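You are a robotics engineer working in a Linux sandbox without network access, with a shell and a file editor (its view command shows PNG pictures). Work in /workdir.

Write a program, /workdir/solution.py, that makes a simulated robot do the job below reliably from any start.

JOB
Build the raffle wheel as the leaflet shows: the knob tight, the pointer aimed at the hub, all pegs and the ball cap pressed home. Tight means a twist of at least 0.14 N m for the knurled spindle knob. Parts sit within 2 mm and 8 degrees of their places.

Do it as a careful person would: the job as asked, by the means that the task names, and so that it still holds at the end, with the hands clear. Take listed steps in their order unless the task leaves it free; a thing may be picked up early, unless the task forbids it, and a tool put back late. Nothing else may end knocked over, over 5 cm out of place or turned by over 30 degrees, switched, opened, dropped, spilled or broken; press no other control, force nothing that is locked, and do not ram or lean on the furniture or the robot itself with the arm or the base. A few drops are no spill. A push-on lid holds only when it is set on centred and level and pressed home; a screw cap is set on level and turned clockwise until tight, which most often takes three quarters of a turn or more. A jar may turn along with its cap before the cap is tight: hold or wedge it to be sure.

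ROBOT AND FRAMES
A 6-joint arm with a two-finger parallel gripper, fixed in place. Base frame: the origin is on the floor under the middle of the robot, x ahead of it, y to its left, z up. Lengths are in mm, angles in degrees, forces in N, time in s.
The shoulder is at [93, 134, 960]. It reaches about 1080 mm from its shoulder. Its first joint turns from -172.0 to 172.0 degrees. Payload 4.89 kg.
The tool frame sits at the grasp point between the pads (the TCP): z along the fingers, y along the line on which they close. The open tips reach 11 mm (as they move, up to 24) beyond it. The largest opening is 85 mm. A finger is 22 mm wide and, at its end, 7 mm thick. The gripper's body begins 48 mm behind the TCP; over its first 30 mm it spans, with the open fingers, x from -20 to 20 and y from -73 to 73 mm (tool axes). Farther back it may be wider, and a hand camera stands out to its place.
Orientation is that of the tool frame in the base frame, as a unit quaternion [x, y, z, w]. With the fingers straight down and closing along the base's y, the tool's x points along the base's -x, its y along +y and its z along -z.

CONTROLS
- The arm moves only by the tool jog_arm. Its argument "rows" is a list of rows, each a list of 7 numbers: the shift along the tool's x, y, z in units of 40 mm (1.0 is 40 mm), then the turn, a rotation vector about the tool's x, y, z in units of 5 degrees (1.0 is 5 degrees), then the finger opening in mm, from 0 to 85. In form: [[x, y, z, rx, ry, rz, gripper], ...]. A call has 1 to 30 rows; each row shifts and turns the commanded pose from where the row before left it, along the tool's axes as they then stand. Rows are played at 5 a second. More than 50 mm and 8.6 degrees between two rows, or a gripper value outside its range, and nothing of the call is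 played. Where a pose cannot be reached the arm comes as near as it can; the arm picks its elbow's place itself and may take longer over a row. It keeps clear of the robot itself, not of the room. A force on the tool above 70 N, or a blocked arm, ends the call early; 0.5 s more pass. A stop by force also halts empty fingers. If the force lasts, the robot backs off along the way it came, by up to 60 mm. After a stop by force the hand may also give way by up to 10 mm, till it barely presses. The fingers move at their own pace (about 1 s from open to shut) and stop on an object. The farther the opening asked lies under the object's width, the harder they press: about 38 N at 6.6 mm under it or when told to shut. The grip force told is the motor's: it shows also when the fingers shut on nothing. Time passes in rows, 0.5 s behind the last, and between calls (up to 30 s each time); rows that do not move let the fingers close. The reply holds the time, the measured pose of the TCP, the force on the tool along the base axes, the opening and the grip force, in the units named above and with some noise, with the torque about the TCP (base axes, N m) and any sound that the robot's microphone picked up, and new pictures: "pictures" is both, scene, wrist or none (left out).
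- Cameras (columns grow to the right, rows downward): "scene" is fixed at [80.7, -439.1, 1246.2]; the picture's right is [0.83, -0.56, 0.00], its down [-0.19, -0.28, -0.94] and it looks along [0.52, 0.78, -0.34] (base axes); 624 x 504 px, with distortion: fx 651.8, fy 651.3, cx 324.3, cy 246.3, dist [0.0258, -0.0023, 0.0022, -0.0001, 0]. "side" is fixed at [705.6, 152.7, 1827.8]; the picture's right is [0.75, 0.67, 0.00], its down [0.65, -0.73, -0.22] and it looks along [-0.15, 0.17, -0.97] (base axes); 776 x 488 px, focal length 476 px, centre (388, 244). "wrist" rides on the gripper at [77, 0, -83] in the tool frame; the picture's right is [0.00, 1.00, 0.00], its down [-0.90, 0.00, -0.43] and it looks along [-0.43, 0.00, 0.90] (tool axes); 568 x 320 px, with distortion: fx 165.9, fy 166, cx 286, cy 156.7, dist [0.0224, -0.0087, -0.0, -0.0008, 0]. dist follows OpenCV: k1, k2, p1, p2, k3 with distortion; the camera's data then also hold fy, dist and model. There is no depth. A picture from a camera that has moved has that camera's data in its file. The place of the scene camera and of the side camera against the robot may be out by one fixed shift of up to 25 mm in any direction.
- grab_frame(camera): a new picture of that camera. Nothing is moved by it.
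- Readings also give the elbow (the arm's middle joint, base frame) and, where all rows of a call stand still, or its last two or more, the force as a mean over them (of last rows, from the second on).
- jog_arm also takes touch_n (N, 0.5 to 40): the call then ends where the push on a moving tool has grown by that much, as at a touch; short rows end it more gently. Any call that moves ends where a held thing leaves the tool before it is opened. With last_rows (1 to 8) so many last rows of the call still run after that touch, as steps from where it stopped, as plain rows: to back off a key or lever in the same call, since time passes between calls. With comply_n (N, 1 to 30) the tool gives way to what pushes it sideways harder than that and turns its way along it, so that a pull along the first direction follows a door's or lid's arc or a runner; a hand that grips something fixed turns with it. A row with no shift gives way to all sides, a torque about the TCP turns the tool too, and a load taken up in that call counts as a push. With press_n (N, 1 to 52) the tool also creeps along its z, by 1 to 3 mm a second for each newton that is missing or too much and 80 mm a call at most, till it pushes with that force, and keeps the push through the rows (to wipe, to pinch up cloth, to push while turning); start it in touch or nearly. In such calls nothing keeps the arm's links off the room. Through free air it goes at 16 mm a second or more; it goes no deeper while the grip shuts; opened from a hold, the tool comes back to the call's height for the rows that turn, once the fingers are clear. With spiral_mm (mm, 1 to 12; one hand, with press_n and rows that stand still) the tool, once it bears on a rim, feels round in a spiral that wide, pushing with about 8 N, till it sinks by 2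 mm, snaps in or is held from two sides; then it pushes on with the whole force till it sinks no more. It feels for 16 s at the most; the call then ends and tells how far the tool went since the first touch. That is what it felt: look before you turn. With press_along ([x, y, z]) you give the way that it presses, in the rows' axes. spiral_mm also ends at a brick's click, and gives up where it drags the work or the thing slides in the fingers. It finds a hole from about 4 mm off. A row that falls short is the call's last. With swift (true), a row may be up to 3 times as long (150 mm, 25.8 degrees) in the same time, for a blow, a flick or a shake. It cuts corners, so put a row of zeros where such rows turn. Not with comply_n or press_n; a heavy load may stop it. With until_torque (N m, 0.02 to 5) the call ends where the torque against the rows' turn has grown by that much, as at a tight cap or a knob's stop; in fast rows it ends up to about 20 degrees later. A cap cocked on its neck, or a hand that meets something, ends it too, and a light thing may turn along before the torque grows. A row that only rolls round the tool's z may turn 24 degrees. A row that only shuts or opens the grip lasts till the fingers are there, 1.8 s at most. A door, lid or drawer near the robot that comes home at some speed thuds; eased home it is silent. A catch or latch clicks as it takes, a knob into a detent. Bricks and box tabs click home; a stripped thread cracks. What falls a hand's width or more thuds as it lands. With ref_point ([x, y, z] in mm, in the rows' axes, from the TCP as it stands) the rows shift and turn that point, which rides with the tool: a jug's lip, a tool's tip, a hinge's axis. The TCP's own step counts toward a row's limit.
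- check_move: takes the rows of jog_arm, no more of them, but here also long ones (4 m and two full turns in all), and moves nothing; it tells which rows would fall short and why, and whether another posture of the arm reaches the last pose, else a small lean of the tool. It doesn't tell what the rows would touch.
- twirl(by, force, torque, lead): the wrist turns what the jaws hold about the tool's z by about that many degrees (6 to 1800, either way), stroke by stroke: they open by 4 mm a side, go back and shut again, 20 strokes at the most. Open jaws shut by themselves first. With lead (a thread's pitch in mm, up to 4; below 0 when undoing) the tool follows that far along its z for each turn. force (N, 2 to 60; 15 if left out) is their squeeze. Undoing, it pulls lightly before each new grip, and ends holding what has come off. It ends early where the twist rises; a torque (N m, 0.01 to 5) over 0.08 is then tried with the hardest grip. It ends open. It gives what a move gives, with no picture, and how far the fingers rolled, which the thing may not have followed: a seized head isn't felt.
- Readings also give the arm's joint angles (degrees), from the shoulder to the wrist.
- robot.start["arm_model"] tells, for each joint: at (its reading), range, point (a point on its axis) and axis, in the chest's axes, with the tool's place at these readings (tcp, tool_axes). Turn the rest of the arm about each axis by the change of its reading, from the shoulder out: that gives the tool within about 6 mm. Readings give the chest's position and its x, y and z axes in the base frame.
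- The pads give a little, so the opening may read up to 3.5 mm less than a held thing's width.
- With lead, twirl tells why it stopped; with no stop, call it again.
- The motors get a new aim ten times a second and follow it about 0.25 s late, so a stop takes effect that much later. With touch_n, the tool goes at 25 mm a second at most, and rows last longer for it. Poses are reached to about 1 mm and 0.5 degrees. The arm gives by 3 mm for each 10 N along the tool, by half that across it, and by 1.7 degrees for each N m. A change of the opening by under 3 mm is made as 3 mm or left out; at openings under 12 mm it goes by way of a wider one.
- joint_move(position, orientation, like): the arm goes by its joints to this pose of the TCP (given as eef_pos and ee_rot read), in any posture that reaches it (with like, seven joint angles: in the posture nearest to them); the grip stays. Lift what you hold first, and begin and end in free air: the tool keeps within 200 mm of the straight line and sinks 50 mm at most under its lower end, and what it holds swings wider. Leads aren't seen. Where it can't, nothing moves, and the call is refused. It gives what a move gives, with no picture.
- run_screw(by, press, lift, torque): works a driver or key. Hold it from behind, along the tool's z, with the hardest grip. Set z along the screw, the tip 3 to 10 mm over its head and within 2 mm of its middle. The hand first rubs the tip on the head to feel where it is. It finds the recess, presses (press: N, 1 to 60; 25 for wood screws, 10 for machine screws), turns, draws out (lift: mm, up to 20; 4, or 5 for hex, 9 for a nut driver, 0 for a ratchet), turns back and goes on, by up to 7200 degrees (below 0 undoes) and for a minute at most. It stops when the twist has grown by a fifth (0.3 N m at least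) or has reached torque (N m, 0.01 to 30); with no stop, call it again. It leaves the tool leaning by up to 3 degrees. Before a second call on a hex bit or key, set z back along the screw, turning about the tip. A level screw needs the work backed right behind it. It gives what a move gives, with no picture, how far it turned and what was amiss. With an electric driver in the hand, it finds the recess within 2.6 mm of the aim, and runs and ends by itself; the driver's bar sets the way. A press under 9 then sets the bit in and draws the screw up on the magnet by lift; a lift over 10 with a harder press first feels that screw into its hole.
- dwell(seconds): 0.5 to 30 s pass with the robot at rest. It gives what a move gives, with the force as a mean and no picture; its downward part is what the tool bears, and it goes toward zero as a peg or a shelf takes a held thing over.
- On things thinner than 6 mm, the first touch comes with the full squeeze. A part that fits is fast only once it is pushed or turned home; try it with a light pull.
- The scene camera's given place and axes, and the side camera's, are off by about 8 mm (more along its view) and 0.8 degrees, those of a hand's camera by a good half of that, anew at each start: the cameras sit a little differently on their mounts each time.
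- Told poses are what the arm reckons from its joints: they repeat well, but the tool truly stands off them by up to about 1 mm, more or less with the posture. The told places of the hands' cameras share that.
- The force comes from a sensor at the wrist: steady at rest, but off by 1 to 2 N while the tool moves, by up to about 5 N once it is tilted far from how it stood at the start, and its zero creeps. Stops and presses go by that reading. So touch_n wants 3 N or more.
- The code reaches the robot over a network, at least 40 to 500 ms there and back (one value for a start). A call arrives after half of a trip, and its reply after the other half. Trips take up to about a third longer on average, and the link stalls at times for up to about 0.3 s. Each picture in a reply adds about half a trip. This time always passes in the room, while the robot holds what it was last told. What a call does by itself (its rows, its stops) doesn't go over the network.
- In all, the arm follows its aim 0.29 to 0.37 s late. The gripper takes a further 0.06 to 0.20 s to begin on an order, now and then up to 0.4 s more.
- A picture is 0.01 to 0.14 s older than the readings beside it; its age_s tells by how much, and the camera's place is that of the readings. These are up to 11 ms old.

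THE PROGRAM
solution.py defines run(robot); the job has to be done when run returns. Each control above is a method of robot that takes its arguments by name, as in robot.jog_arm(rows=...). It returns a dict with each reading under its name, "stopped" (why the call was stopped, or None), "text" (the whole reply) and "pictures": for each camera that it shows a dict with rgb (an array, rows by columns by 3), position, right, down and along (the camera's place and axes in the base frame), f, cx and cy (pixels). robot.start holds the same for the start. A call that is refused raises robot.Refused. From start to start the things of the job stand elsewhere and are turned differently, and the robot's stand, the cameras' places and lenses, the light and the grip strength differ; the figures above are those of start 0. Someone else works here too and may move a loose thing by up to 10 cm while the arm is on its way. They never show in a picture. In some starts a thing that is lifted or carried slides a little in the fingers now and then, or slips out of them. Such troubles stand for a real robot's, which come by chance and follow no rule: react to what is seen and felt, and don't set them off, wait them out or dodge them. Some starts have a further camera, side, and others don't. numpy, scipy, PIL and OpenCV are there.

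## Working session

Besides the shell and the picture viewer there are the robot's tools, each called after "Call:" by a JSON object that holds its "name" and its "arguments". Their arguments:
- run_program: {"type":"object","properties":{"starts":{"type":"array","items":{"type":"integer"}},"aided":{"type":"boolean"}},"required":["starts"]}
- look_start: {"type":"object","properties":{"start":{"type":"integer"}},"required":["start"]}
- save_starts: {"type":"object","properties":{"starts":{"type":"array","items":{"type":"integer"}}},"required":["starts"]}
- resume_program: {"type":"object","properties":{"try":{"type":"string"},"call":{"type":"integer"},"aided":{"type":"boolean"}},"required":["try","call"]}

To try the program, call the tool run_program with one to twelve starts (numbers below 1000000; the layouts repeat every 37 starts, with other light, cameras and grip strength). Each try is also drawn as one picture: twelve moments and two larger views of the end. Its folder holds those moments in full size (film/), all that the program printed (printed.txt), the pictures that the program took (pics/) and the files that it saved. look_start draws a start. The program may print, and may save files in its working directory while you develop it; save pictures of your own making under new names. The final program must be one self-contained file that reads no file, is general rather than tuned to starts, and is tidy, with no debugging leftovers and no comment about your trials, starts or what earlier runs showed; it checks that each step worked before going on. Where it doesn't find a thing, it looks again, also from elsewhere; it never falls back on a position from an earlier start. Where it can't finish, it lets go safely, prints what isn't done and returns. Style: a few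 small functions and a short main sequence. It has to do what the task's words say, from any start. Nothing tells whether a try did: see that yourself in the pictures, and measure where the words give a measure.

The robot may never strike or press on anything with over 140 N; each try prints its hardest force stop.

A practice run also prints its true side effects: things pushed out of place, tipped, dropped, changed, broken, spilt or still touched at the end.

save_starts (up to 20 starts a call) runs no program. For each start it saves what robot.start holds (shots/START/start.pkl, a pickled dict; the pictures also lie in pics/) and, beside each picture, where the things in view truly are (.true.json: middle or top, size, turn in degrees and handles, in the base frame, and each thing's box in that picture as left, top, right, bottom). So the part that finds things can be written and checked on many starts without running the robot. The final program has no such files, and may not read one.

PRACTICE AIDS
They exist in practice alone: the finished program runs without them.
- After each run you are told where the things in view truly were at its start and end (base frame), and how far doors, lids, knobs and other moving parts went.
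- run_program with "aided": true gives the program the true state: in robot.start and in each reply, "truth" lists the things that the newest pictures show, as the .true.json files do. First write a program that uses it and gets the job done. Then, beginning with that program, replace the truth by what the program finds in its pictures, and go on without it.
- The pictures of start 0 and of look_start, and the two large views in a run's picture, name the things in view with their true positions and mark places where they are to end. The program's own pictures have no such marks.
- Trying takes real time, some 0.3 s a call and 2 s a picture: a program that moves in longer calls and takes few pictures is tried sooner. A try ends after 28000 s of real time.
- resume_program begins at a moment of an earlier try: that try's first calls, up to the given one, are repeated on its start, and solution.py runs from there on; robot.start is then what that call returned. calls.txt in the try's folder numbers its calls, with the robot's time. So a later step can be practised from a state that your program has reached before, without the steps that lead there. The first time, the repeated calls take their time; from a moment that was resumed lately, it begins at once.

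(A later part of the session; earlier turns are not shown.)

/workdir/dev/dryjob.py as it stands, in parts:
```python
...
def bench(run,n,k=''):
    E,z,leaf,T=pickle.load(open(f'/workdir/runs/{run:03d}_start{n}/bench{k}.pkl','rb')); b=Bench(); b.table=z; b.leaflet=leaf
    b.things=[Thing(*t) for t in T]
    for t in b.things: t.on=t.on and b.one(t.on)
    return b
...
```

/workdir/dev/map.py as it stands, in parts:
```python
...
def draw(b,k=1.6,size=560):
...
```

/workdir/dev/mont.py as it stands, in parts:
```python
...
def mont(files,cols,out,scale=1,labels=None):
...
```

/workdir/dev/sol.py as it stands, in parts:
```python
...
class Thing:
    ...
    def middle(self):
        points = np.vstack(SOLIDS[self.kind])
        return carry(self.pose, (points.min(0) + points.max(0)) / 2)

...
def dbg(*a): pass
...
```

Call:
{"name": "run_program", "arguments": {"starts": [317,316,320,321,322,323,324,325,326,327,328,329], "aided": true}}

```text
start 317: the program ran to its end; ended at 1436 s after 842 calls; force stops 0; side effects: none; picture: runs/034_start317/film.png
truly, at the start (base frame, mm): raffle wheel base middle [832.0, 26.0, 790.0], turned -132.0 degrees; brass thrust collar middle [550.0, -16.0, 755.0], turned 137.0 degrees; number wheel middle [1058.0, 264.0, 766.0], turned -19.0 degrees; blue fibre washer middle [688.0, 123.0, 752.0], turned 75.0 degrees; green pillar middle [620.0, -143.0, 765.0], turned -48.0 degrees; brass pointer middle [554.0, -110.0, 755.0], turned -163.0 degrees; knurled spindle knob middle [442.0, -257.0, 760.0], turned 91.0 degrees; wheel peg middle [699.0, -163.0, 772.0], turned -135.0 degrees; wheel peg middle [666.0, -195.0, 772.0], turned -135.0 degrees; wheel peg middle [634.0, -228.0, 772.0], turned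 -135.0 degrees; wheel peg middle [601.0, -260.0, 772.0], turned -135.0 degrees; wheel peg middle [669.0, -103.0, 756.0], turned -167.0 degrees; wheel peg middle [699.0, -228.0, 772.0], turned -135.0 degrees; wheel peg middle [666.0, -260.0, 772.0], turned -135.0 degrees; wheel peg middle [548.0, -313.0, 756.0], turned -2.0 degrees; wheel peg middle [764.0, -228.0, 772.0], turned -135.0 degrees
truly, at the end (base frame, mm): raffle wheel base middle [883.0, -15.0, 790.0], turned -133.0 degrees; brass thrust collar middle [900.0, 4.0, 776.0], turned 136.0 degrees; number wheel middle [900.0, 4.0, 797.0], turned -41.0 degrees; blue fibre washer middle [900.0, 4.0, 815.0], turned 62.0 degrees; green pillar middle [798.0, -106.0, 786.0], turned -43.0 degrees; brass pointer middle [805.0, -98.0, 806.0], turned -134.0 degrees; knurled spindle knob middle [900.0, 3.0, 829.0], turned -159.0 degrees; wheel peg middle [845.0, 85.0, 801.0], turned -116.0 degrees; wheel peg middle [981.0, 59.0, 801.0], turned -161.0 degrees; wheel peg middle [943.0, 92.0, 801.0], turned -146.0 degrees; wheel peg middle [988.0, -39.0, 801.0], turned -147.0 degrees; wheel peg middle [955.0, -77.0, 801.0], turned -176.0 degrees; wheel peg middle [997.0, 11.0, 801.0], turned -116.0 degrees; wheel peg middle [802.0, -3.0, 801.0], turned -162.0 degrees; wheel peg middle [812.0, 47.0, 800.0], turned 123.0 degrees; wheel peg middle [907.0, -94.0, 801.0], turned -133.0 degrees
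Setback: no peg was found
The raffle wheel is built.
cpu 107

start 316: the program ran to its end; ended at 1188 s after 797 calls; force stops 0; side effects: none; picture: runs/034_start316/film.png
truly, at the start (base frame, mm): raffle wheel base middle [367.0, 430.0, 790.0], turned -4.0 degrees; brass thrust collar middle [368.0, 242.0, 755.0], turned 179.0 degrees; number wheel middle [12.0, 417.0, 766.0], turned 85.0 degrees; blue fibre washer middle [818.0, 446.0, 752.0], turned 101.0 degrees; green pillar middle [647.0, 269.0, 765.0], turned -92.0 degrees; brass pointer middle [671.0, 349.0, 755.0], turned 72.0 degrees; knurled spindle knob middle [595.0, 342.0, 760.0], turned 19.0 degrees; wheel peg middle [571.0, 459.0, 772.0], turned 0.0 degrees; wheel peg middle [617.0, 459.0, 772.0], turned 0.0 degrees; wheel peg middle [693.0, 288.0, 756.0], turned 7.0 degrees; wheel peg middle [766.0, 399.0, 756.0], turned 132.0 degrees; wheel peg middle [571.0, 505.0, 772.0], turned 0.0 degrees; wheel peg middle [617.0, 505.0, 772.0], turned 0.0 degrees; wheel peg middle [663.0, 505.0, 772.0], turned 0.0 degrees; wheel peg middle [709.0, 505.0, 772.0], turned 0.0 degrees; wheel peg middle [571.0, 551.0, 772.0], turned 0.0 degrees
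truly, at the end (base frame, mm): raffle wheel base middle [367.0, 430.0, 790.0], turned -4.0 degrees; brass thrust collar middle [342.0, 432.0, 776.0], turned -151.0 degrees; number wheel middle [342.0, 432.0, 797.0], turned 30.0 degrees; blue fibre washer middle [342.0, 432.0, 815.0], turned -150.0 degrees; green pillar middle [491.0, 421.0, 786.0], turned -94.0 degrees; brass pointer middle [481.0, 423.0, 806.0], turned -3.0 degrees; knurled spindle knob middle [342.0, 431.0, 829.0], turned 41.0 degrees; wheel peg middle [412.0, 501.0, 801.0], turned 14.0 degrees; wheel peg middle [437.0, 406.0, 801.0], turned -1.0 degrees; wheel peg middle [247.0, 407.0, 801.0], turned 138.0 degrees; wheel peg middle [368.0, 526.0, 801.0], turned 164.0 degrees; wheel peg middle [272.0, 363.0, 801.0], turned 0.0 degrees; wheel peg middle [411.0, 362.0, 801.0], turned 0.0 degrees; wheel peg middle [248.0, 458.0, 801.0], turned 0.0 degrees; wheel peg middle [317.0, 526.0, 801.0], turned 29.0 degrees; wheel peg middle [437.0, 456.0, 801.0], turned -16.0 degrees
The raffle wheel is built.
cpu 72

start 320: the program ran to its end; ended at 1744 s after 1227 calls; force stops 0; side effects: none; picture: runs/034_start320/film.png
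truly, at the start (base frame, mm): raffle wheel base middle [402.0, 448.0, 790.0], turned -179.0 degrees; brass thrust collar middle [671.0, 493.0, 755.0], turned 122.0 degrees; number wheel middle [75.0, 500.0, 766.0], turned 29.0 degrees; blue fibre washer middle [808.0, 421.0, 752.0], turned -3.0 degrees; green pillar middle [430.0, 645.0, 765.0], turned -24.0 degrees; brass pointer middle [608.0, 429.0, 755.0], turned -29.0 degrees; knurled spindle knob middle [705.0, 418.0, 760.0], turned 34.0 degrees; wheel peg middle [621.0, 559.0, 772.0], turned 0.0 degrees; wheel peg middle [667.0, 559.0, 772.0], turned 0.0 degrees; wheel peg middle [713.0, 559.0, 772.0], turned 0.0 degrees; wheel peg middle [827.0, 506.0, 756.0], turned 56.0 degrees; wheel peg middle [557.0, 612.0, 756.0], turned -88.0 degrees; wheel peg middle [667.0, 605.0, 772.0], turned 0.0 degrees; wheel peg middle [713.0, 605.0, 772.0], turned 0.0 degrees; wheel peg middle [759.0, 605.0, 772.0], turned 0.0 degrees; wheel peg middle [621.0, 651.0, 772.0], turned 0.0 degrees
truly, at the end (base frame, mm): raffle wheel base middle [402.0, 448.0, 790.0], turned -179.0 degrees; brass thrust collar middle [427.0, 449.0, 776.0], turned 147.0 degrees; number wheel middle [427.0, 449.0, 797.0], turned 2.0 degrees; blue fibre washer middle [427.0, 449.0, 815.0], turned -21.0 degrees; green pillar middle [277.0, 446.0, 786.0], turned 1.0 degrees; brass pointer middle [288.0, 446.0, 806.0], turned -179.0 degrees; knurled spindle knob middle [427.0, 449.0, 829.0], turned 36.0 degrees; wheel peg middle [521.0, 477.0, 801.0], turned 17.0 degrees; wheel peg middle [494.0, 520.0, 801.0], turned 46.0 degrees; wheel peg middle [399.0, 543.0, 802.0], turned 47.0 degrees; wheel peg middle [332.0, 471.0, 801.0], turned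 158.0 degrees; wheel peg middle [360.0, 378.0, 801.0], turned -87.0 degrees; wheel peg middle [356.0, 516.0, 801.0], turned 62.0 degrees; wheel peg middle [522.0, 426.0, 801.0], turned -44.0 degrees; wheel peg middle [333.0, 421.0, 801.0], turned -44.0 degrees; wheel peg middle [450.0, 544.0, 801.0], turned 32.0 degrees
Setback: the peg is not where it was
Setback: the peg did not go home
The raffle wheel is built.
cpu 144

start 321: the program ran to its end; ended at 2617 s after 1346 calls; force stops 0; side effects: none; picture: runs/034_start321/film.png
truly, at the start (base frame, mm): raffle wheel base middle [350.0, 440.0, 790.0], turned 0.0 degrees; brass thrust collar middle [629.0, 286.0, 755.0], turned 175.0 degrees; number wheel middle [-10.0, 406.0, 766.0], turned -114.0 degrees; blue fibre washer middle [554.0, 334.0, 752.0], turned -156.0 degrees; green pillar middle [818.0, 502.0, 765.0], turned 24.0 degrees; brass pointer middle [666.0, 363.0, 755.0], turned -12.0 degrees; knurled spindle knob middle [704.0, 278.0, 760.0], turned 0.0 degrees; wheel peg middle [561.0, 392.0, 756.0], turned -29.0 degrees; wheel peg middle [629.0, 413.0, 756.0], turned 131.0 degrees; wheel peg middle [663.0, 459.0, 772.0], turned 0.0 degrees; wheel peg middle [746.0, 400.0, 756.0], turned -92.0 degrees; wheel peg middle [571.0, 505.0, 772.0], turned 0.0 degrees; wheel peg middle [617.0, 505.0, 772.0], turned 0.0 degrees; wheel peg middle [663.0, 505.0, 772.0], turned 0.0 degrees; wheel peg middle [709.0, 505.0, 772.0], turned 0.0 degrees; wheel peg middle [536.0, 522.0, 756.0], turned -118.0 degrees
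truly, at the end (base frame, mm): raffle wheel base middle [351.0, 440.0, 790.0], turned 0.0 degrees; brass thrust collar middle [325.0, 440.0, 776.0], turned -150.0 degrees; number wheel middle [326.0, 440.0, 797.0], turned -117.0 degrees; blue fibre washer middle [326.0, 440.0, 815.0], turned -147.0 degrees; green pillar middle [786.0, 508.0, 765.0], turned 105.0 degrees; brass pointer middle [666.0, 363.0, 755.0], turned -12.0 degrees; knurled spindle knob middle [326.0, 439.0, 829.0], turned 2.0 degrees; wheel peg middle [260.0, 367.0, 801.0], turned -27.0 degrees; wheel peg middle [296.0, 533.0, 801.0], turned 113.0 degrees; wheel peg middle [253.0, 506.0, 801.0], turned 62.0 degrees; wheel peg middle [398.0, 374.0, 801.0], turned -52.0 degrees; wheel peg middle [355.0, 347.0, 801.0], turned 48.0 degrees; wheel peg middle [232.0, 410.0, 801.0], turned 32.0 degrees; wheel peg middle [421.0, 419.0, 801.0], turned 18.0 degrees; wheel peg middle [347.0, 536.0, 801.0], turned 48.0 degrees; wheel peg middle [305.0, 345.0, 801.0], turned -72.0 degrees
Setback: the knob did not get tight
Setback: the knob did not get tight
Setback: there was no room to grip the peg
Setback: there was no room to grip the pillar
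Setback: there was no room to grip the pillar
Setback: there was no room to grip the pillar
Setback: there was no room to grip the pillar
Setback: there was no room to grip the pillar
Setback: there was no room to grip the pillar
Setback: there was no room to grip the pillar
Setback: there was no room to grip the pillar
Not done: pillar, pointer, cap
cpu 785

start 322: the program ran to its end; ended at 1233 s after 773 calls; force stops 0; side effects: none; picture: runs/034_start322/film.png
truly, at the start (base frame, mm): raffle wheel base middle [382.0, 457.0, 790.0], turned -175.0 degrees; brass thrust collar middle [586.0, 377.0, 755.0], turned 135.0 degrees; number wheel middle [29.0, 507.0, 766.0], turned -122.0 degrees; blue fibre washer middle [822.0, 451.0, 752.0], turned 16.0 degrees; green pillar middle [741.0, 482.0, 765.0], turned 179.0 degrees; brass pointer middle [698.0, 419.0, 755.0], turned -20.0 degrees; knurled spindle knob middle [695.0, 343.0, 760.0], turned -144.0 degrees; wheel peg middle [588.0, 522.0, 756.0], turned -134.0 degrees; wheel peg middle [667.0, 559.0, 772.0], turned 0.0 degrees; wheel peg middle [713.0, 559.0, 772.0], turned 0.0 degrees; wheel peg middle [678.0, 470.0, 756.0], turned 22.0 degrees; wheel peg middle [452.0, 635.0, 756.0], turned -71.0 degrees; wheel peg middle [667.0, 605.0, 772.0], turned 0.0 degrees; wheel peg middle [713.0, 605.0, 772.0], turned 0.0 degrees; wheel peg middle [827.0, 635.0, 756.0], turned 155.0 degrees; wheel peg middle [621.0, 651.0, 772.0], turned 0.0 degrees
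truly, at the end (base frame, mm): raffle wheel base middle [382.0, 456.0, 790.0], turned -175.0 degrees; brass thrust collar middle [407.0, 459.0, 776.0], turned 123.0 degrees; number wheel middle [407.0, 459.0, 797.0], turned 155.0 degrees; blue fibre washer middle [407.0, 459.0, 815.0], turned 99.0 degrees; green pillar middle [257.0, 445.0, 786.0], turned -85.0 degrees; brass pointer middle [269.0, 447.0, 806.0], turned -175.0 degrees; knurled spindle knob middle [407.0, 459.0, 829.0], turned -137.0 degrees; wheel peg middle [470.0, 534.0, 801.0], turned -176.0 degrees; wheel peg middle [425.0, 555.0, 801.0], turned 20.0 degrees; wheel peg middle [499.0, 492.0, 801.0], turned 20.0 degrees; wheel peg middle [390.0, 362.0, 801.0], turned -81.0 degrees; wheel peg middle [440.0, 367.0, 801.0], turned -58.0 degrees; wheel peg middle [332.0, 522.0, 802.0], turned 5.0 degrees; wheel peg middle [374.0, 551.0, 801.0], turned 50.0 degrees; wheel peg middle [504.0, 441.0, 801.0], turned -98.0 degrees; wheel peg middle [482.0, 396.0, 801.0], turned -41.0 degrees
The raffle wheel is built.
cpu 89

start 323: the program ran to its end; ended at 1259 s after 797 calls; force stops 0; side effects: none; picture: runs/034_start323/film.png
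truly, at the start (base frame, mm): raffle wheel base middle [384.0, 458.0, 790.0], turned -48.0 degrees; brass thrust collar middle [528.0, 142.0, 755.0], turned -100.0 degrees; number wheel middle [108.0, 757.0, 766.0], turned -31.0 degrees; blue fibre washer middle [738.0, 170.0, 752.0], turned -64.0 degrees; green pillar middle [596.0, 102.0, 765.0], turned 16.0 degrees; brass pointer middle [603.0, 200.0, 755.0], turned -46.0 degrees; knurled spindle knob middle [487.0, 240.0, 760.0], turned 115.0 degrees; wheel peg middle [541.0, 268.0, 756.0], turned -140.0 degrees; wheel peg middle [619.0, 313.0, 772.0], turned -45.0 degrees; wheel peg middle [652.0, 280.0, 772.0], turned -45.0 degrees; wheel peg middle [673.0, 149.0, 756.0], turned -151.0 degrees; wheel peg middle [619.0, 378.0, 772.0], turned -45.0 degrees; wheel peg middle [652.0, 345.0, 772.0], turned -45.0 degrees; wheel peg middle [684.0, 313.0, 772.0], turned -45.0 degrees; wheel peg middle [789.0, 142.0, 756.0], turned 68.0 degrees; wheel peg middle [652.0, 410.0, 772.0], turned -45.0 degrees
truly, at the end (base frame, mm): raffle wheel base middle [384.0, 459.0, 790.0], turned -48.0 degrees; brass thrust collar middle [367.0, 477.0, 776.0], turned -88.0 degrees; number wheel middle [367.0, 477.0, 797.0], turned -78.0 degrees; blue fibre washer middle [367.0, 477.0, 815.0], turned 20.0 degrees; green pillar middle [467.0, 366.0, 786.0], turned 42.0 degrees; brass pointer middle [459.0, 374.0, 806.0], turned -48.0 degrees; knurled spindle knob middle [367.0, 477.0, 829.0], turned 134.0 degrees; wheel peg middle [322.0, 564.0, 801.0], turned 163.0 degrees; wheel peg middle [269.0, 482.0, 802.0], turned -3.0 degrees; wheel peg middle [412.0, 390.0, 801.0], turned -18.0 degrees; wheel peg middle [454.0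, 523.0, 801.0], turned -76.0 degrees; wheel peg middle [315.0, 395.0, 801.0], turned 12.0 degrees; wheel peg middle [420.0, 560.0, 801.0], turned -3.0 degrees; wheel peg middle [465.0, 473.0, 801.0], turned -18.0 degrees; wheel peg middle [450.0, 425.0, 801.0], turned 45.0 degrees; wheel peg middle [363.0, 380.0, 801.0], turned 12.0 degrees
The raffle wheel is built.
cpu 74

start 324: the program ran to its end; ended at 1610 s after 1037 calls; force stops 0; side effects: none; picture: runs/034_start324/film.png
truly, at the start (base frame, mm): raffle wheel base middle [596.0, 197.0, 790.0], turned -47.0 degrees; brass thrust collar middle [992.0, -158.0, 755.0], turned 149.0 degrees; number wheel middle [366.0, 420.0, 766.0], turned -43.0 degrees; blue fibre washer middle [689.0, -67.0, 752.0], turned 159.0 degrees; green pillar middle [607.0, -55.0, 765.0], turned 106.0 degrees; brass pointer middle [756.0, -107.0, 755.0], turned 165.0 degrees; knurled spindle knob middle [728.0, -189.0, 760.0], turned -88.0 degrees; wheel peg middle [685.0, 31.0, 756.0], turned 44.0 degrees; wheel peg middle [756.0, 30.0, 756.0], turned 52.0 degrees; wheel peg middle [796.0, -52.0, 756.0], turned -19.0 degrees; wheel peg middle [858.0, -191.0, 756.0], turned 7.0 degrees; wheel peg middle [768.0, 92.0, 756.0], turned -7.0 degrees; wheel peg middle [864.0, 62.0, 772.0], turned -45.0 degrees; wheel peg middle [897.0, 30.0, 772.0], turned -45.0 degrees; wheel peg middle [929.0, -3.0, 772.0], turned -45.0 degrees; wheel peg middle [833.0, 149.0, 756.0], turned 6.0 degrees
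truly, at the end (base frame, mm): raffle wheel base middle [596.0, 196.0, 790.0], turned -47.0 degrees; brass thrust collar middle [579.0, 215.0, 776.0], turned -96.0 degrees; number wheel middle [579.0, 215.0, 797.0], turned -71.0 degrees; blue fibre washer middle [579.0, 215.0, 815.0], turned 169.0 degrees; green pillar middle [682.0, 105.0, 786.0], turned 134.0 degrees; brass pointer middle [674.0, 114.0, 806.0], turned -46.0 degrees; knurled spindle knob middle [579.0, 215.0, 829.0], turned -47.0 degrees; wheel peg middle [571.0, 313.0, 801.0], turned 142.0 degrees; wheel peg middle [490.0, 257.0, 801.0], turned 93.0 degrees; wheel peg middle [536.0, 127.0, 801.0], turned -99.0 degrees; wheel peg middle [481.0, 208.0, 802.0], turned -71.0 degrees; wheel peg middle [586.0, 117.0, 801.0], turned -70.0 degrees; wheel peg middle [621.0, 303.0, 801.0], turned -25.0 degrees; wheel peg middle [498.0, 160.0, 802.0], turned -70.0 degrees; wheel peg middle [667.0, 172.0, 801.0], turned -55.0 degrees; wheel peg middle [634.0, 134.0, 801.0], turned -76.0 degrees
Setback: stopped in row 7: the held thing left the tool; the commanded pose is now the measured one
The raffle wheel is built.
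cpu 137

start 325: the program ran to its end; ended at 1574 s after 830 calls; force stops 0; side effects: none; picture: runs/034_start325/film.png
truly, at the start (base frame, mm): raffle wheel base middle [501.0, 431.0, 790.0], turned -2.0 degrees; brass thrust collar middle [886.0, 308.0, 755.0], turned 172.0 degrees; number wheel middle [148.0, 364.0, 766.0], turned -77.0 degrees; blue fibre washer middle [948.0, 512.0, 752.0], turned -140.0 degrees; green pillar middle [695.0, 263.0, 765.0], turned 160.0 degrees; brass pointer middle [810.0, 363.0, 755.0], turned 16.0 degrees; knurled spindle knob middle [745.0, 278.0, 760.0], turned 92.0 degrees; wheel peg middle [733.0, 349.0, 756.0], turned -180.0 degrees; wheel peg middle [767.0, 459.0, 772.0], turned 0.0 degrees; wheel peg middle [751.0, 398.0, 756.0], turned -45.0 degrees; wheel peg middle [886.0, 366.0, 756.0], turned 163.0 degrees; wheel peg middle [721.0, 505.0, 772.0], turned 0.0 degrees; wheel peg middle [767.0, 505.0, 772.0], turned 0.0 degrees; wheel peg middle [813.0, 505.0, 772.0], turned 0.0 degrees; wheel peg middle [931.0, 497.0, 757.0], turned -77.0 degrees; wheel peg middle [684.0, 537.0, 756.0], turned -88.0 degrees
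truly, at the end (base frame, mm): raffle wheel base middle [501.0, 431.0, 790.0], turned -2.0 degrees; brass thrust collar middle [475.0, 432.0, 776.0], turned -146.0 degrees; number wheel middle [476.0, 432.0, 797.0], turned -93.0 degrees; blue fibre washer middle [476.0, 432.0, 815.0], turned -56.0 degrees; green pillar middle [625.0, 426.0, 786.0], turned 178.0 degrees; brass pointer middle [614.0, 426.0, 806.0], turned -2.0 degrees; knurled spindle knob middle [476.0, 432.0, 829.0], turned 105.0 degrees; wheel peg middle [403.0, 366.0, 802.0], turned 148.0 degrees; wheel peg middle [506.0, 525.0, 801.0], turned 43.0 degrees; wheel peg middle [542.0, 359.0, 801.0], turned -3.0 degrees; wheel peg middle [446.0, 339.0, 801.0], turned -63.0 degrees; wheel peg middle [549.0, 497.0, 801.0], turned -18.0 degrees; wheel peg middle [410.0, 504.0, 802.0], turned 27.0 degrees; wheel peg middle [455.0, 527.0, 801.0], turned 58.0 degrees; wheel peg middle [380.0, 411.0, 801.0], turned 42.0 degrees; wheel peg middle [496.0, 336.0, 801.0], turned -47.0 degrees
Setback: no peg was found
The raffle wheel is built.
cpu 115

start 326: the program ran to its end; ended at 1719 s after 983 calls; force stops 0; side effects: none; picture: runs/034_start326/film.png
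truly, at the start (base frame, mm): raffle wheel base middle [350.0, 540.0, 790.0], turned 0.0 degrees; brass thrust collar middle [829.0, 395.0, 755.0], turned -120.0 degrees; number wheel middle [-22.0, 547.0, 766.0], turned -90.0 degrees; blue fibre washer middle [558.0, 471.0, 752.0], turned -42.0 degrees; green pillar middle [563.0, 377.0, 765.0], turned -143.0 degrees; brass pointer middle [692.0, 481.0, 755.0], turned 98.0 degrees; knurled spindle knob middle [745.0, 489.0, 760.0], turned 2.0 degrees; wheel peg middle [571.0, 559.0, 772.0], turned 0.0 degrees; wheel peg middle [617.0, 559.0, 772.0], turned 0.0 degrees; wheel peg middle [663.0, 559.0, 772.0], turned 0.0 degrees; wheel peg middle [618.0, 436.0, 756.0], turned 75.0 degrees; wheel peg middle [532.0, 591.0, 756.0], turned 14.0 degrees; wheel peg middle [617.0, 605.0, 772.0], turned 0.0 degrees; wheel peg middle [663.0, 605.0, 772.0], turned 0.0 degrees; wheel peg middle [709.0, 605.0, 772.0], turned 0.0 degrees; wheel peg middle [534.0, 623.0, 756.0], turned 124.0 degrees
truly, at the end (base frame, mm): raffle wheel base middle [350.0, 540.0, 790.0], turned 0.0 degrees; brass thrust collar middle [325.0, 540.0, 776.0], turned -50.0 degrees; number wheel middle [326.0, 540.0, 797.0], turned -93.0 degrees; blue fibre washer middle [326.0, 540.0, 815.0], turned -106.0 degrees; green pillar middle [475.0, 540.0, 786.0], turned -90.0 degrees; brass pointer middle [463.0, 540.0, 806.0], turned 0.0 degrees; knurled spindle knob middle [325.0, 540.0, 829.0], turned 19.0 degrees; wheel peg middle [346.0, 444.0, 801.0], turned 12.0 degrees; wheel peg middle [253.0, 475.0, 801.0], turned -3.0 degrees; wheel peg middle [419.0, 510.0, 801.0], turned -4.0 degrees; wheel peg middle [232.0, 570.0, 801.0], turned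 -46.0 degrees; wheel peg middle [391.0, 467.0, 801.0], turned -33.0 degrees; wheel peg middle [356.0, 633.0, 801.0], turned -3.0 degrees; wheel peg middle [295.0, 447.0, 801.0], turned -3.0 degrees; wheel peg middle [305.0, 636.0, 801.0], turned -3.0 degrees; wheel peg middle [230.0, 520.0, 801.0], turned 160.0 degrees
Setback: the peg is not where it was
Setback: stopped in row 9: the held thing left the tool; the commanded pose is now the measured one
Setback: there was no room to grip the peg
Setback: there was no room to grip the peg
The raffle wheel is built.
cpu 276

start 327: the program ran to its end; ended at 1005 s after 612 calls; force stops 0; side effects: none; picture: runs/034_start327/film.png
truly, at the start (base frame, mm): raffle wheel base middle [339.0, 337.0, 790.0], turned 178.0 degrees; brass thrust collar middle [576.0, 254.0, 755.0], turned 45.0 degrees; number wheel middle [-73.0, 373.0, 766.0], turned 103.0 degrees; blue fibre washer middle [754.0, 283.0, 752.0], turned -6.0 degrees; green pillar middle [545.0, 331.0, 765.0], turned 72.0 degrees; brass pointer middle [675.0, 391.0, 755.0], turned 166.0 degrees; knurled spindle knob middle [656.0, 283.0, 760.0], turned 5.0 degrees; wheel peg middle [466.0, 521.0, 756.0], turned -99.0 degrees; wheel peg middle [617.0, 459.0, 772.0], turned 0.0 degrees; wheel peg middle [663.0, 459.0, 772.0], turned 0.0 degrees; wheel peg middle [709.0, 459.0, 772.0], turned 0.0 degrees; wheel peg middle [571.0, 505.0, 772.0], turned 0.0 degrees; wheel peg middle [617.0, 505.0, 772.0], turned 0.0 degrees; wheel peg middle [663.0, 505.0, 772.0], turned 0.0 degrees; wheel peg middle [764.0, 411.0, 756.0], turned 20.0 degrees; wheel peg middle [571.0, 551.0, 772.0], turned 0.0 degrees
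truly, at the end (base frame, mm): raffle wheel base middle [340.0, 337.0, 790.0], turned 178.0 degrees; brass thrust collar middle [365.0, 335.0, 776.0], turned 25.0 degrees; number wheel middle [365.0, 336.0, 797.0], turned -7.0 degrees; blue fibre washer middle [365.0, 336.0, 815.0], turned 4.0 degrees; green pillar middle [215.0, 342.0, 786.0], turned 87.0 degrees; brass pointer middle [226.0, 341.0, 806.0], turned 178.0 degrees; knurled spindle knob middle [365.0, 336.0, 829.0], turned 39.0 degrees; wheel peg middle [462.0, 349.0, 801.0], turned -82.0 degrees; wheel peg middle [351.0, 433.0, 801.0], turned 24.0 degrees; wheel peg middle [425.0, 259.0, 801.0], turned 38.0 degrees; wheel peg middle [305.0, 413.0, 801.0], turned 23.0 degrees; wheel peg middle [274.0, 372.0, 801.0], turned 53.0 degrees; wheel peg middle [456.0, 299.0, 801.0], turned 8.0 degrees; wheel peg middle [402.0, 427.0, 801.0], turned 23.0 degrees; wheel peg middle [442.0, 396.0, 801.0], turned -66.0 degrees; wheel peg middle [288.0, 275.0, 801.0], turned -36.0 degrees
The raffle wheel is built.
cpu 80

start 328: the program ran to its end; ended at 1435 s after 802 calls; force stops 0; side effects: none; picture: runs/034_start328/film.png
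truly, at the start (base frame, mm): raffle wheel base middle [700.0, -134.0, 790.0], turned -135.0 degrees; brass thrust collar middle [531.0, -19.0, 755.0], turned -54.0 degrees; number wheel middle [927.0, 151.0, 766.0], turned -148.0 degrees; blue fibre washer middle [462.0, -80.0, 752.0], turned -138.0 degrees; green pillar middle [446.0, -526.0, 765.0], turned -138.0 degrees; brass pointer middle [486.0, -225.0, 755.0], turned 84.0 degrees; knurled spindle knob middle [356.0, -285.0, 760.0], turned 110.0 degrees; wheel peg middle [565.0, -274.0, 756.0], turned 51.0 degrees; wheel peg middle [525.0, -337.0, 772.0], turned -135.0 degrees; wheel peg middle [385.0, -324.0, 756.0], turned 70.0 degrees; wheel peg middle [380.0, -392.0, 756.0], turned 157.0 degrees; wheel peg middle [593.0, -292.0, 756.0], turned 105.0 degrees; wheel peg middle [557.0, -369.0, 772.0], turned -135.0 degrees; wheel peg middle [525.0, -402.0, 772.0], turned -135.0 degrees; wheel peg middle [492.0, -434.0, 772.0], turned -135.0 degrees; wheel peg middle [622.0, -369.0, 772.0], turned -135.0 degrees
truly, at the end (base frame, mm): raffle wheel base middle [766.0, -104.0, 790.0], turned -135.0 degrees; brass thrust collar middle [783.0, -86.0, 776.0], turned -20.0 degrees; number wheel middle [783.0, -86.0, 797.0], turned 164.0 degrees; blue fibre washer middle [783.0, -86.0, 815.0], turned -93.0 degrees; green pillar middle [678.0, -192.0, 786.0], turned -135.0 degrees; brass pointer middle [686.0, -185.0, 806.0], turned -135.0 degrees; knurled spindle knob middle [783.0, -86.0, 829.0], turned -57.0 degrees; wheel peg middle [685.0, -83.0, 801.0], turned -107.0 degrees; wheel peg middle [869.0, -39.0, 801.0], turned -61.0 degrees; wheel peg middle [697.0, -133.0, 801.0], turned 88.0 degrees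; wheel peg middle [736.0, 0.0, 801.0], turned -137.0 degrees; wheel peg middle [781.0, -184.0, 801.0], turned -141.0 degrees; wheel peg middle [786.0, 12.0, 801.0], turned -91.0 degrees; wheel peg middle [881.0, -88.0, 801.0], turned -130.0 degrees; wheel peg middle [834.0, -2.0, 801.0], turned -106.0 degrees; wheel peg middle [867.0, -136.0, 801.0], turned -91.0 degrees
Setback: the peg is not where it was
Setback: the peg is not in the fingers
The raffle wheel is built.
cpu 127

start 329: the program ran to its end; ended at 2174 s after 1313 calls; force stops 0; side effects: none; picture: runs/034_start329/film.png
truly, at the start (base frame, mm): raffle wheel base middle [621.0, -139.0, 790.0], turned 179.0 degrees; brass thrust collar middle [544.0, -402.0, 755.0], turned -150.0 degrees; number wheel middle [643.0, 178.0, 766.0], turned -109.0 degrees; blue fibre washer middle [654.0, -561.0, 752.0], turned -100.0 degrees; green pillar middle [486.0, -479.0, 765.0], turned -34.0 degrees; brass pointer middle [625.0, -384.0, 755.0], turned -113.0 degrees; knurled spindle knob middle [584.0, -319.0, 760.0], turned 70.0 degrees; wheel peg middle [709.0, -321.0, 772.0], turned -90.0 degrees; wheel peg middle [709.0, -367.0, 772.0], turned -90.0 degrees; wheel peg middle [709.0, -413.0, 772.0], turned -90.0 degrees; wheel peg middle [644.0, -481.0, 756.0], turned -108.0 degrees; wheel peg middle [755.0, -321.0, 772.0], turned -90.0 degrees; wheel peg middle [755.0, -367.0, 772.0], turned -90.0 degrees; wheel peg middle [755.0, -413.0, 772.0], turned -90.0 degrees; wheel peg middle [732.0, -594.0, 756.0], turned 64.0 degrees; wheel peg middle [801.0, -321.0, 772.0], turned -90.0 degrees
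truly, at the end (base frame, mm): raffle wheel base middle [618.0, -137.0, 790.0], turned 178.0 degrees; brass thrust collar middle [643.0, -138.0, 776.0], turned -106.0 degrees; number wheel middle [643.0, -138.0, 797.0], turned -124.0 degrees; blue fibre washer middle [643.0, -138.0, 815.0], turned -93.0 degrees; green pillar middle [494.0, -133.0, 786.0], turned -92.0 degrees; brass pointer middle [504.0, -133.0, 806.0], turned 178.0 degrees; knurled spindle knob middle [643.0, -138.0, 829.0], turned -96.0 degrees; wheel peg middle [547.0, -157.0, 801.0], turned -64.0 degrees; wheel peg middle [676.0, -46.0, 801.0], turned -68.0 degrees; wheel peg middle [740.0, -120.0, 801.0], turned -97.0 degrees; wheel peg middle [569.0, -203.0, 801.0], turned -125.0 degrees; wheel peg middle [736.0, -171.0, 801.0], turned -95.0 degrees; wheel peg middle [551.0, -106.0, 801.0], turned -34.0 degrees; wheel peg middle [662.0, -235.0, 801.0], turned -64.0 degrees; wheel peg middle [707.0, -213.0, 801.0], turned -110.0 degrees; wheel peg middle [717.0, -74.0, 801.0], turned -49.0 degrees
Setback: the collar did not go home
Setback: stopped in row 3: the held thing left the tool; the commanded pose is now the measured one
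Setback: the pointer did not go home
The raffle wheel is built.
cpu 247
```

```bash
cd /workdir; grep -n "twirl\|SETBACK\|pillar\|nudge\|threaded\|stopover" runs/034_start321/dbg.txt | cut -c1-200 | head -70; cat dev/map.py; python dev/map.py 34:321:5
```

```text
17:[73 113] pillar 1 [0.58 0.3  0.3 ]
18:[79 136]  examine pillar 0.58 [818.25 502.7  765.19] [(0.71, 1.0), (0.58, -0.0)]
77:[174 314]    twirl the grip shut on nothing [-0.  -2.1 -1.5]
78:[174 314] SETBACK the knob did not get tight
81:[198 346] threaded knob 0.49 -0.04 [ 0.91  0.66 10.12]
89:[214 365] pillar 1 [0.56 0.32 0.22]
90:[220 383]  examine pillar 0.56 [818.09 502.74 765.19] [(0.76, 1.0), (0.58, -0.0)]
138:[323 644]    twirl the grip shut on nothing [ 0.7 -1.5 -1.5]
139:[323 644] SETBACK the knob did not get tight
142:[347 676] threaded knob 0.44 -0.06 [ 0.63 -0.27  9.6 ]
150:[363 698] pillar 1 [0.59 0.32 0.22]
151:[369 719]  examine pillar 0.59 [817.79 502.1  765.19] [(0.73, 1.0), (0.63, 0.0)]
172:[418 913]    twirl None [-1.4 -0.3  1.1]
173:[420 966]    twirl None [-1.  -0.  -6.3]
174:[422 1019]    twirl None [-1.5 -0.4 -8.3]
175:[424 1036]    twirl the twist at the wrist rose to the torque asked for [-1.7 -0.6 -8.2]
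220:[481 1107]  stopover 144.62
260:[535 1192]  stopover inf
284:[563 1241]  stopover inf
319:[607 1305]  stopover inf
342:[636 1352]  stopover inf
365:[665 1397]  stopover inf
388:[694 1442]  stopover inf
411:[723 1485]  stopover inf
446:[767 1543]  stopover inf
469:[796 1586]  stopover inf
505:[841 1644]  stopover inf
506:[841 1644]  nudge (array([523.17, 491.43, 777.19]), array([533.71, 535.18, 777.19]), array([-0.97,  0.23, -0.  ]))
507:[845 1664] SETBACK there was no room to grip the peg
517:[885 1721] pillar 1 [0.58 0.33]
518:[891 1742]  examine pillar 0.58 [817.81 502.46 765.19] [(0.74, 1.0), (0.59, 0.0)]
523:[897 1756]  stopover 454.64
577:[969 1860] pillar [818.31 502.17 765.19] False cost inf
578:[969 1860]  stopover inf
579:[969 1860]  nudge (array([801.6 , 529.78, 777.19]), array([813.25, 486.31, 777.19]), array([-0.26,  0.97, -0.  ]))
580:[973 1877] SETBACK there was no room to grip the pillar
583:[997 1910] threaded pillar 0.21 0.26 [ 0.74 -0.48  1.65]
591:[1013 1930] pillar 1 [0.64 0.53 0.43]
592:[1019 1957]  examine pillar 0.64 [835.5  470.73 765.19] [(0.64, 1.0), (0.55, -0.0)]
595:[1025 1971] pillar [835.72 470.42 765.19] False cost inf
596:[1025 1971]  stopover inf
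597:[1025 1971]  nudge (array([847.3 , 440.38, 777.19]), array([824.8 , 479.35, 777.19]), array([-0.5 ,  0.87, -0.  ]))
598:[1029 1986] SETBACK there was no room to grip the pillar
601:[1053 2019] threaded pillar 0.2 -0.01 [ 0.39 -0.56 37.08]
609:[1069 2040] pillar 1 [0.6  0.46 0.43]
610:[1075 2067]  examine pillar 0.6 [820.01 503.25 765.19] [(0.71, 1.0), (0.54, 0.0)]
612:[1075 2067] pillar [820.4  503.26 765.19] False cost inf
613:[1075 2067]  stopover inf
614:[1075 2067]  nudge (array([839.89, 476.69, 777.19]), array([808.07, 508.51, 777.19]), array([ 0.71,  0.71, -0.  ]))
615:[1080 2092] SETBACK there was no room to grip the pillar
618:[1104 2126] threaded pillar 0.19 -0.03 [ 0.29 -0.75 37.44]
626:[1120 2147] pillar 1 [0.63 0.5  0.36]
627:[1126 2174]  examine pillar 0.63 [798.44 535.96 765.19] [(0.77, 1.0), (0.62, -0.0)]
629:[1126 2174] pillar [798.23 535.13 765.19] False cost inf
630:[1126 2174]  stopover inf
631:[1126 2174]  nudge (array([781.33, 563.46, 777.19]), array([792.97, 519.99, 777.19]), array([ 0.26, -0.97, -0.  ]))
632:[1130 2193] SETBACK there was no room to grip the pillar
635:[1154 2223] threaded pillar 0.21 0.25 [ 1.38 -0.94  2.42]
643:[1170 2243] pillar 1 [0.62 0.49 0.32]
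644:[1176 2270]  examine pillar 0.62 [817.32 507.55 765.19] [(0.68, 1.0), (0.55, -0.0)]
647:[1182 2283] pillar [816.94 507.08 765.19] False cost inf
648:[1182 2283]  stopover inf
649:[1182 2283]  nudge (array([826.03, 537.8 , 779.4 ]), array([803.53, 498.83, 779.4 ]), array([ 0.75, -0.43,  0.5 ]))
650:[1186 2303] SETBACK there was no room to grip the pillar
653:[1210 2334] threaded pillar 0.24 0.26 [ 1.44 -0.48  2.82]
661:[1226 2356] pillar 1 [0.63 0.54 0.48]
662:[1232 2383]  examine pillar 0.63 [797.99 471.24 765.19] [(0.72, 1.0), (0.59, 0.0)]
664:[1232 2383] pillar [797.84 471.69 765.19] False cost inf
665:[1232 2383]  stopover inf
666:[1232 2383]  nudge (array([788.94, 504.88, 777.19]), array([800.59, 461.42, 777.19]), array([-0.26,  0.97, -0.  ]))
"map.py run:start[:k] ... : plan view of recorded benches round the lying pegs"
import sys; sys.path.insert(0,'/workdir/dev')
from dryjob import *
def draw(b,k=1.6,size=560):
    P=[p for p in b.all('peg') if p.lying] or b.all('rack'); c=np.mean([p.middle for p in P]+[b.one('rack').middle],0); im=np.full((size,size,3),255,np.uint8)
    px=lambda p:np.round(((p-c)[...,:2]*(1,-1))*k+size/2).astype(np.int32)
    for s in b.leaflet[:1]: cv2.polylines(im,[cv2.convexHull(px(s))],True,(0,160,0))
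    for t in b.things:
        for s in t.solids: cv2.polylines(im,[cv2.convexHull(px(s))],True,(0,0,200) if t.lying else (0,0,0))
        if t.kind!='peg': cv2.putText(im,t.kind,tuple(px(t.middle).tolist()),0,.4,(200,0,0))
    cv2.line(im,(size//2,size//2),tuple(px(c+40*unit(SHOULDER-c)).tolist()),(0,200,200),2)
    return im
if __name__=='__main__':
    mont([draw(bench(*[int(x) for x in a.split(':')])) for a in sys.argv[1:]],3,'/tmp/a.png',1)
```

```bash
cd /workdir && sed -n 66,78p runs/034_start321/dbg.txt | cut -c1-200;  sed -n 128,139p runs/034_start321/dbg.txt | cut -c1-200; sed -n 160,175p runs/034_start321/dbg.txt | cut -c1-200; cat > /tmp/m.py <<'E'
import sys; sys.path.insert(0,'/workdir/dev')
from map import *
ims=[]
for k in (0,3,5):
    b=bench(34,321,k); ims.append(draw(b,0.6,600))
    print(b.leaflet[0][:4,:2].ravel(), [(t.kind,t.middle.round(),round(t.score,2)) for t in b.things if not t.built_in and (k>3 or t.kind!='peg')])
mont(ims,3,'/tmp/a.png',1)
E
python /tmp/m.py
```

```text
[155 267] knob [703.58 278.   760.19] False cost 7.34
[157 271]   refresh knob 0.73 [ 0.02  0.91 -0.  ] [-0.  0.  0.]
[159 272]   refresh knob 0.76 [-0.04  0.22 -0.28] [-0. -0.  0.]
[162 277]   grip 29.2 [0.3, -0.1, 0.1] [ 0.7   0.17 -0.17]
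[164 279]   in hand 0.7 0.76 0.21 [-0.23  0.    0.5 ] 1.17
[166 284]   in hand 0.65 0.75 0.23 [-0.28  0.    0.58] 1.24
[166 284]   pin 0.83 [ 0.19  0.13 -0.  ] base 0.75 [ 1.64 -1.02 -0.  ]
[169 287]   in hand 0.66 0.74 0.44 [0.29 0.   0.14] -0.19
[172 290]    aimed [-0.4  -0.15 13.37]
[173 292]    slide 5 9.87 [-1.9, 0.6, -1.6]
[173 292]    try 0.35 0.25 True [-0.06 -0.14  9.87] [-1.9, 0.6, -1.6]
[174 314]    twirl the grip shut on nothing [-0.  -2.1 -1.5]
[174 314] SETBACK the knob did not get tight
[310 576]    slide 5 10.17 [0.4, 0.2, -0.5]
[311 578]    slide 9 10.07 [0.0, 0.3, 0.3]
[311 578]    try -0.14 -0.21 False [ 0.13  0.44 10.07] [0.0, 0.3, 0.3]
[313 579]   in hand 0.45 0.66 0.9 [0.2  0.   0.86] 1.44
[315 582]   in hand 0.46 0.68 0.58 [-0.16  0.    0.94] 2.21
[315 582]   pin 0.79 [-1.2   0.12 -0.  ] base 0.5 [ 0.77 -0.6  -0.  ]
[318 585]   in hand 0.46 0.59 0.82 [0.33 0.   0.57] 0.9
[321 588]    aimed [-0.22 -0.36 13.07]
[322 590]    slide 5 9.97 [0.5, 1.0, -0.5]
[322 590]    try 0.38 -0.31 True [-0.62  0.24  9.97] [0.5, 1.0, -0.5]
[323 644]    twirl the grip shut on nothing [ 0.7 -1.5 -1.5]
[323 644] SETBACK the knob did not get tight
[399 835]  examine knob 0.69 [314.66 402.35 802.08] [(0.76, 1.0), (0.77, 1.0), (0.63, 0.7), (0.53, 0.0), (0.48, -1.0)]
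[399 835] knob [314.65 402.1  802.08] False cost 15.21
[401 842]   refresh knob 0.72 [ 0.66  1.56 -0.  ] [-0. -0.  0.]
[403 844]   refresh knob 0.71 [ 0.17 -0.04 -0.03] [-0.  0.  0.]
[406 850]   grip 29.2 [0.7, -0.4, 0.0] [ 0.28  0.52 -0.38]
[408 851]   in hand 0.54 0.75 0.43 [ 0.46 -0.   -1.08] -2.01
[410 854]   in hand 0.76 0.81 0.3 [-0.24 -0.   -0.05] -0.34
[410 854]   pin 0.7 [ 0.86  0.15 -0.  ] base 0.69 [-1.48  0.33 -0.  ]
[413 857]   in hand 0.63 0.71 0.58 [0.33 0.   0.27] 0.38
[416 860]    aimed [-0.43  0.09 12.78]
[417 862]    slide 5 7.89 [-0.2, 0.3, -0.9]
[417 862]    try -0.09 0.17 True [ 0.27 -0.01  7.88] [-0.2, 0.3, -0.9]
[418 913]    twirl None [-1.4 -0.3  1.1]
[420 966]    twirl None [-1.  -0.  -6.3]
[422 1019]    twirl None [-1.5 -0.4 -8.3]
[424 1036]    twirl the twist at the wrist rose to the torque asked for [-1.7 -0.6 -8.2]Traceback (most recent call last):
  File "/tmp/m.py", line 5, in <module>
    b=bench(34,321,k); ims.append(draw(b,0.6,600))
  File "/workdir/dev/dryjob.py", line 26, in bench
    E,z,leaf,T=pickle.load(open(f'/workdir/runs/{run:03d}_start{n}/bench{k}.pkl','rb')); b=Bench(); b.table=z; b.leaflet=leaf
                           ~~~~^^^^^^^^^^^^^^^^^^^^^^^^^^^^^^^^^^^^^^^^^^^^^^^^^^^^^^^
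FileNotFoundError: [Errno 2] No such file or directory: '/workdir/runs/034_start321/bench0.pkl'
```

```bash
cd /workdir && cat > /tmp/m.py <<'E'
import sys; sys.path.insert(0,'/workdir/dev')
from map import *
ims=[]
for k in ('',3,5):
    b=bench(34,321,k); ims.append(draw(b,0.6,600))
    print(b.leaflet[0][:4,:2].ravel(), [(t.kind,t.middle.round(),round(t.score,2)) for t in b.things if not t.built_in and (k==5 or t.kind!='peg')])
mont(ims,3,'/tmp/a.png',1)
E
python /tmp/m.py; python - <<'E'
import glob,re
out=[]
for f in sorted(glob.glob('/workdir/runs/0[23][0-9]_start*/dbg.txt')):
    L=open(f).read().split('\n'); k=False; seq=[]
    for i,l in enumerate(L):
        if re.search(r'\] knob \[.*cost',l): k=True; seq=[]
        if k and ' try ' in l:
            m=re.search(r'(True|False) \[(.*?)\]',l); seq.append(m.group(2).split()[-1])
        if k and 'twirl' in l:
            tw=[x for x in L[i:i+5] if 'twirl' in x]
            if seq: out.append((float(seq[-1]),seq[:-1],len(tw),'ok' if 'asked' in tw[-1] else 'BAD',f[14:26]))
            k=False
for o in sorted(out):
    if o[0]>8.8 or o[0]<7.3 or o[1] or o[3]!='ok': print(*o)
print(len(out))
E
```

```text
[ 50.95 888.61  37.   689.1  542.41 653.76 556.36 853.27] [('base', array([349., 440., 790.]), np.float64(0.78)), ('wheel', array([-10., 406., 766.]), np.float64(0.78)), ('rack', array([641., 506., 758.]), np.float64(0.72)), ('collar', array([629., 286., 755.]), np.float64(0.75)), ('pointer', array([655., 365., 755.]), np.float64(0.71)), ('pillar', array([818., 502., 765.]), np.float64(0.72)), ('knob', array([704., 278., 760.]), np.float64(0.78)), ('washer', array([554., 334., 753.]), np.float64(0.65)), ('cap', array([794., 370., 762.]), np.float64(0.71))]
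[ 50.95 888.61  37.   689.1  542.41 653.76 556.36 853.27] [('base', array([349., 439., 790.]), np.float64(0.78)), ('rack', array([640., 505., 758.]), np.float64(0.72)), ('pointer', array([655., 365., 755.]), np.float64(0.7)), ('pillar', array([818., 502., 765.]), np.float64(0.74)), ('cap', array([794., 371., 762.]), np.float64(0.77))]
[ 50.95 888.61  37.   689.1  542.41 653.76 556.36 853.27] [('base', array([349., 439., 790.]), np.float64(0.78)), ('rack', array([641., 505., 758.]), np.float64(0.72)), ('pointer', array([655., 365., 755.]), np.float64(0.8)), ('pillar', array([820., 503., 765.]), np.float64(0.72)), ('cap', array([794., 370., 762.]), np.float64(0.71))]
4.48 [] 1 ok 020_start180
5.56 [] 5 BAD 020_start162
6.69 [] 3 ok 024_start230
8.4 [] 3 BAD 033_start316
8.91 ['11.33'] 4 BAD 033_start301
8.95 [] 3 ok 031_start289
9.0 [] 3 ok 023_start206
9.08 [] 4 ok 023_start212
9.08 [] 4 ok 031_start290
9.33 [] 3 ok 033_start317
9.87 [] 1 BAD 034_start321
9.97 ['10.47', '10.37', '10.07'] 1 BAD 034_start321
93
```

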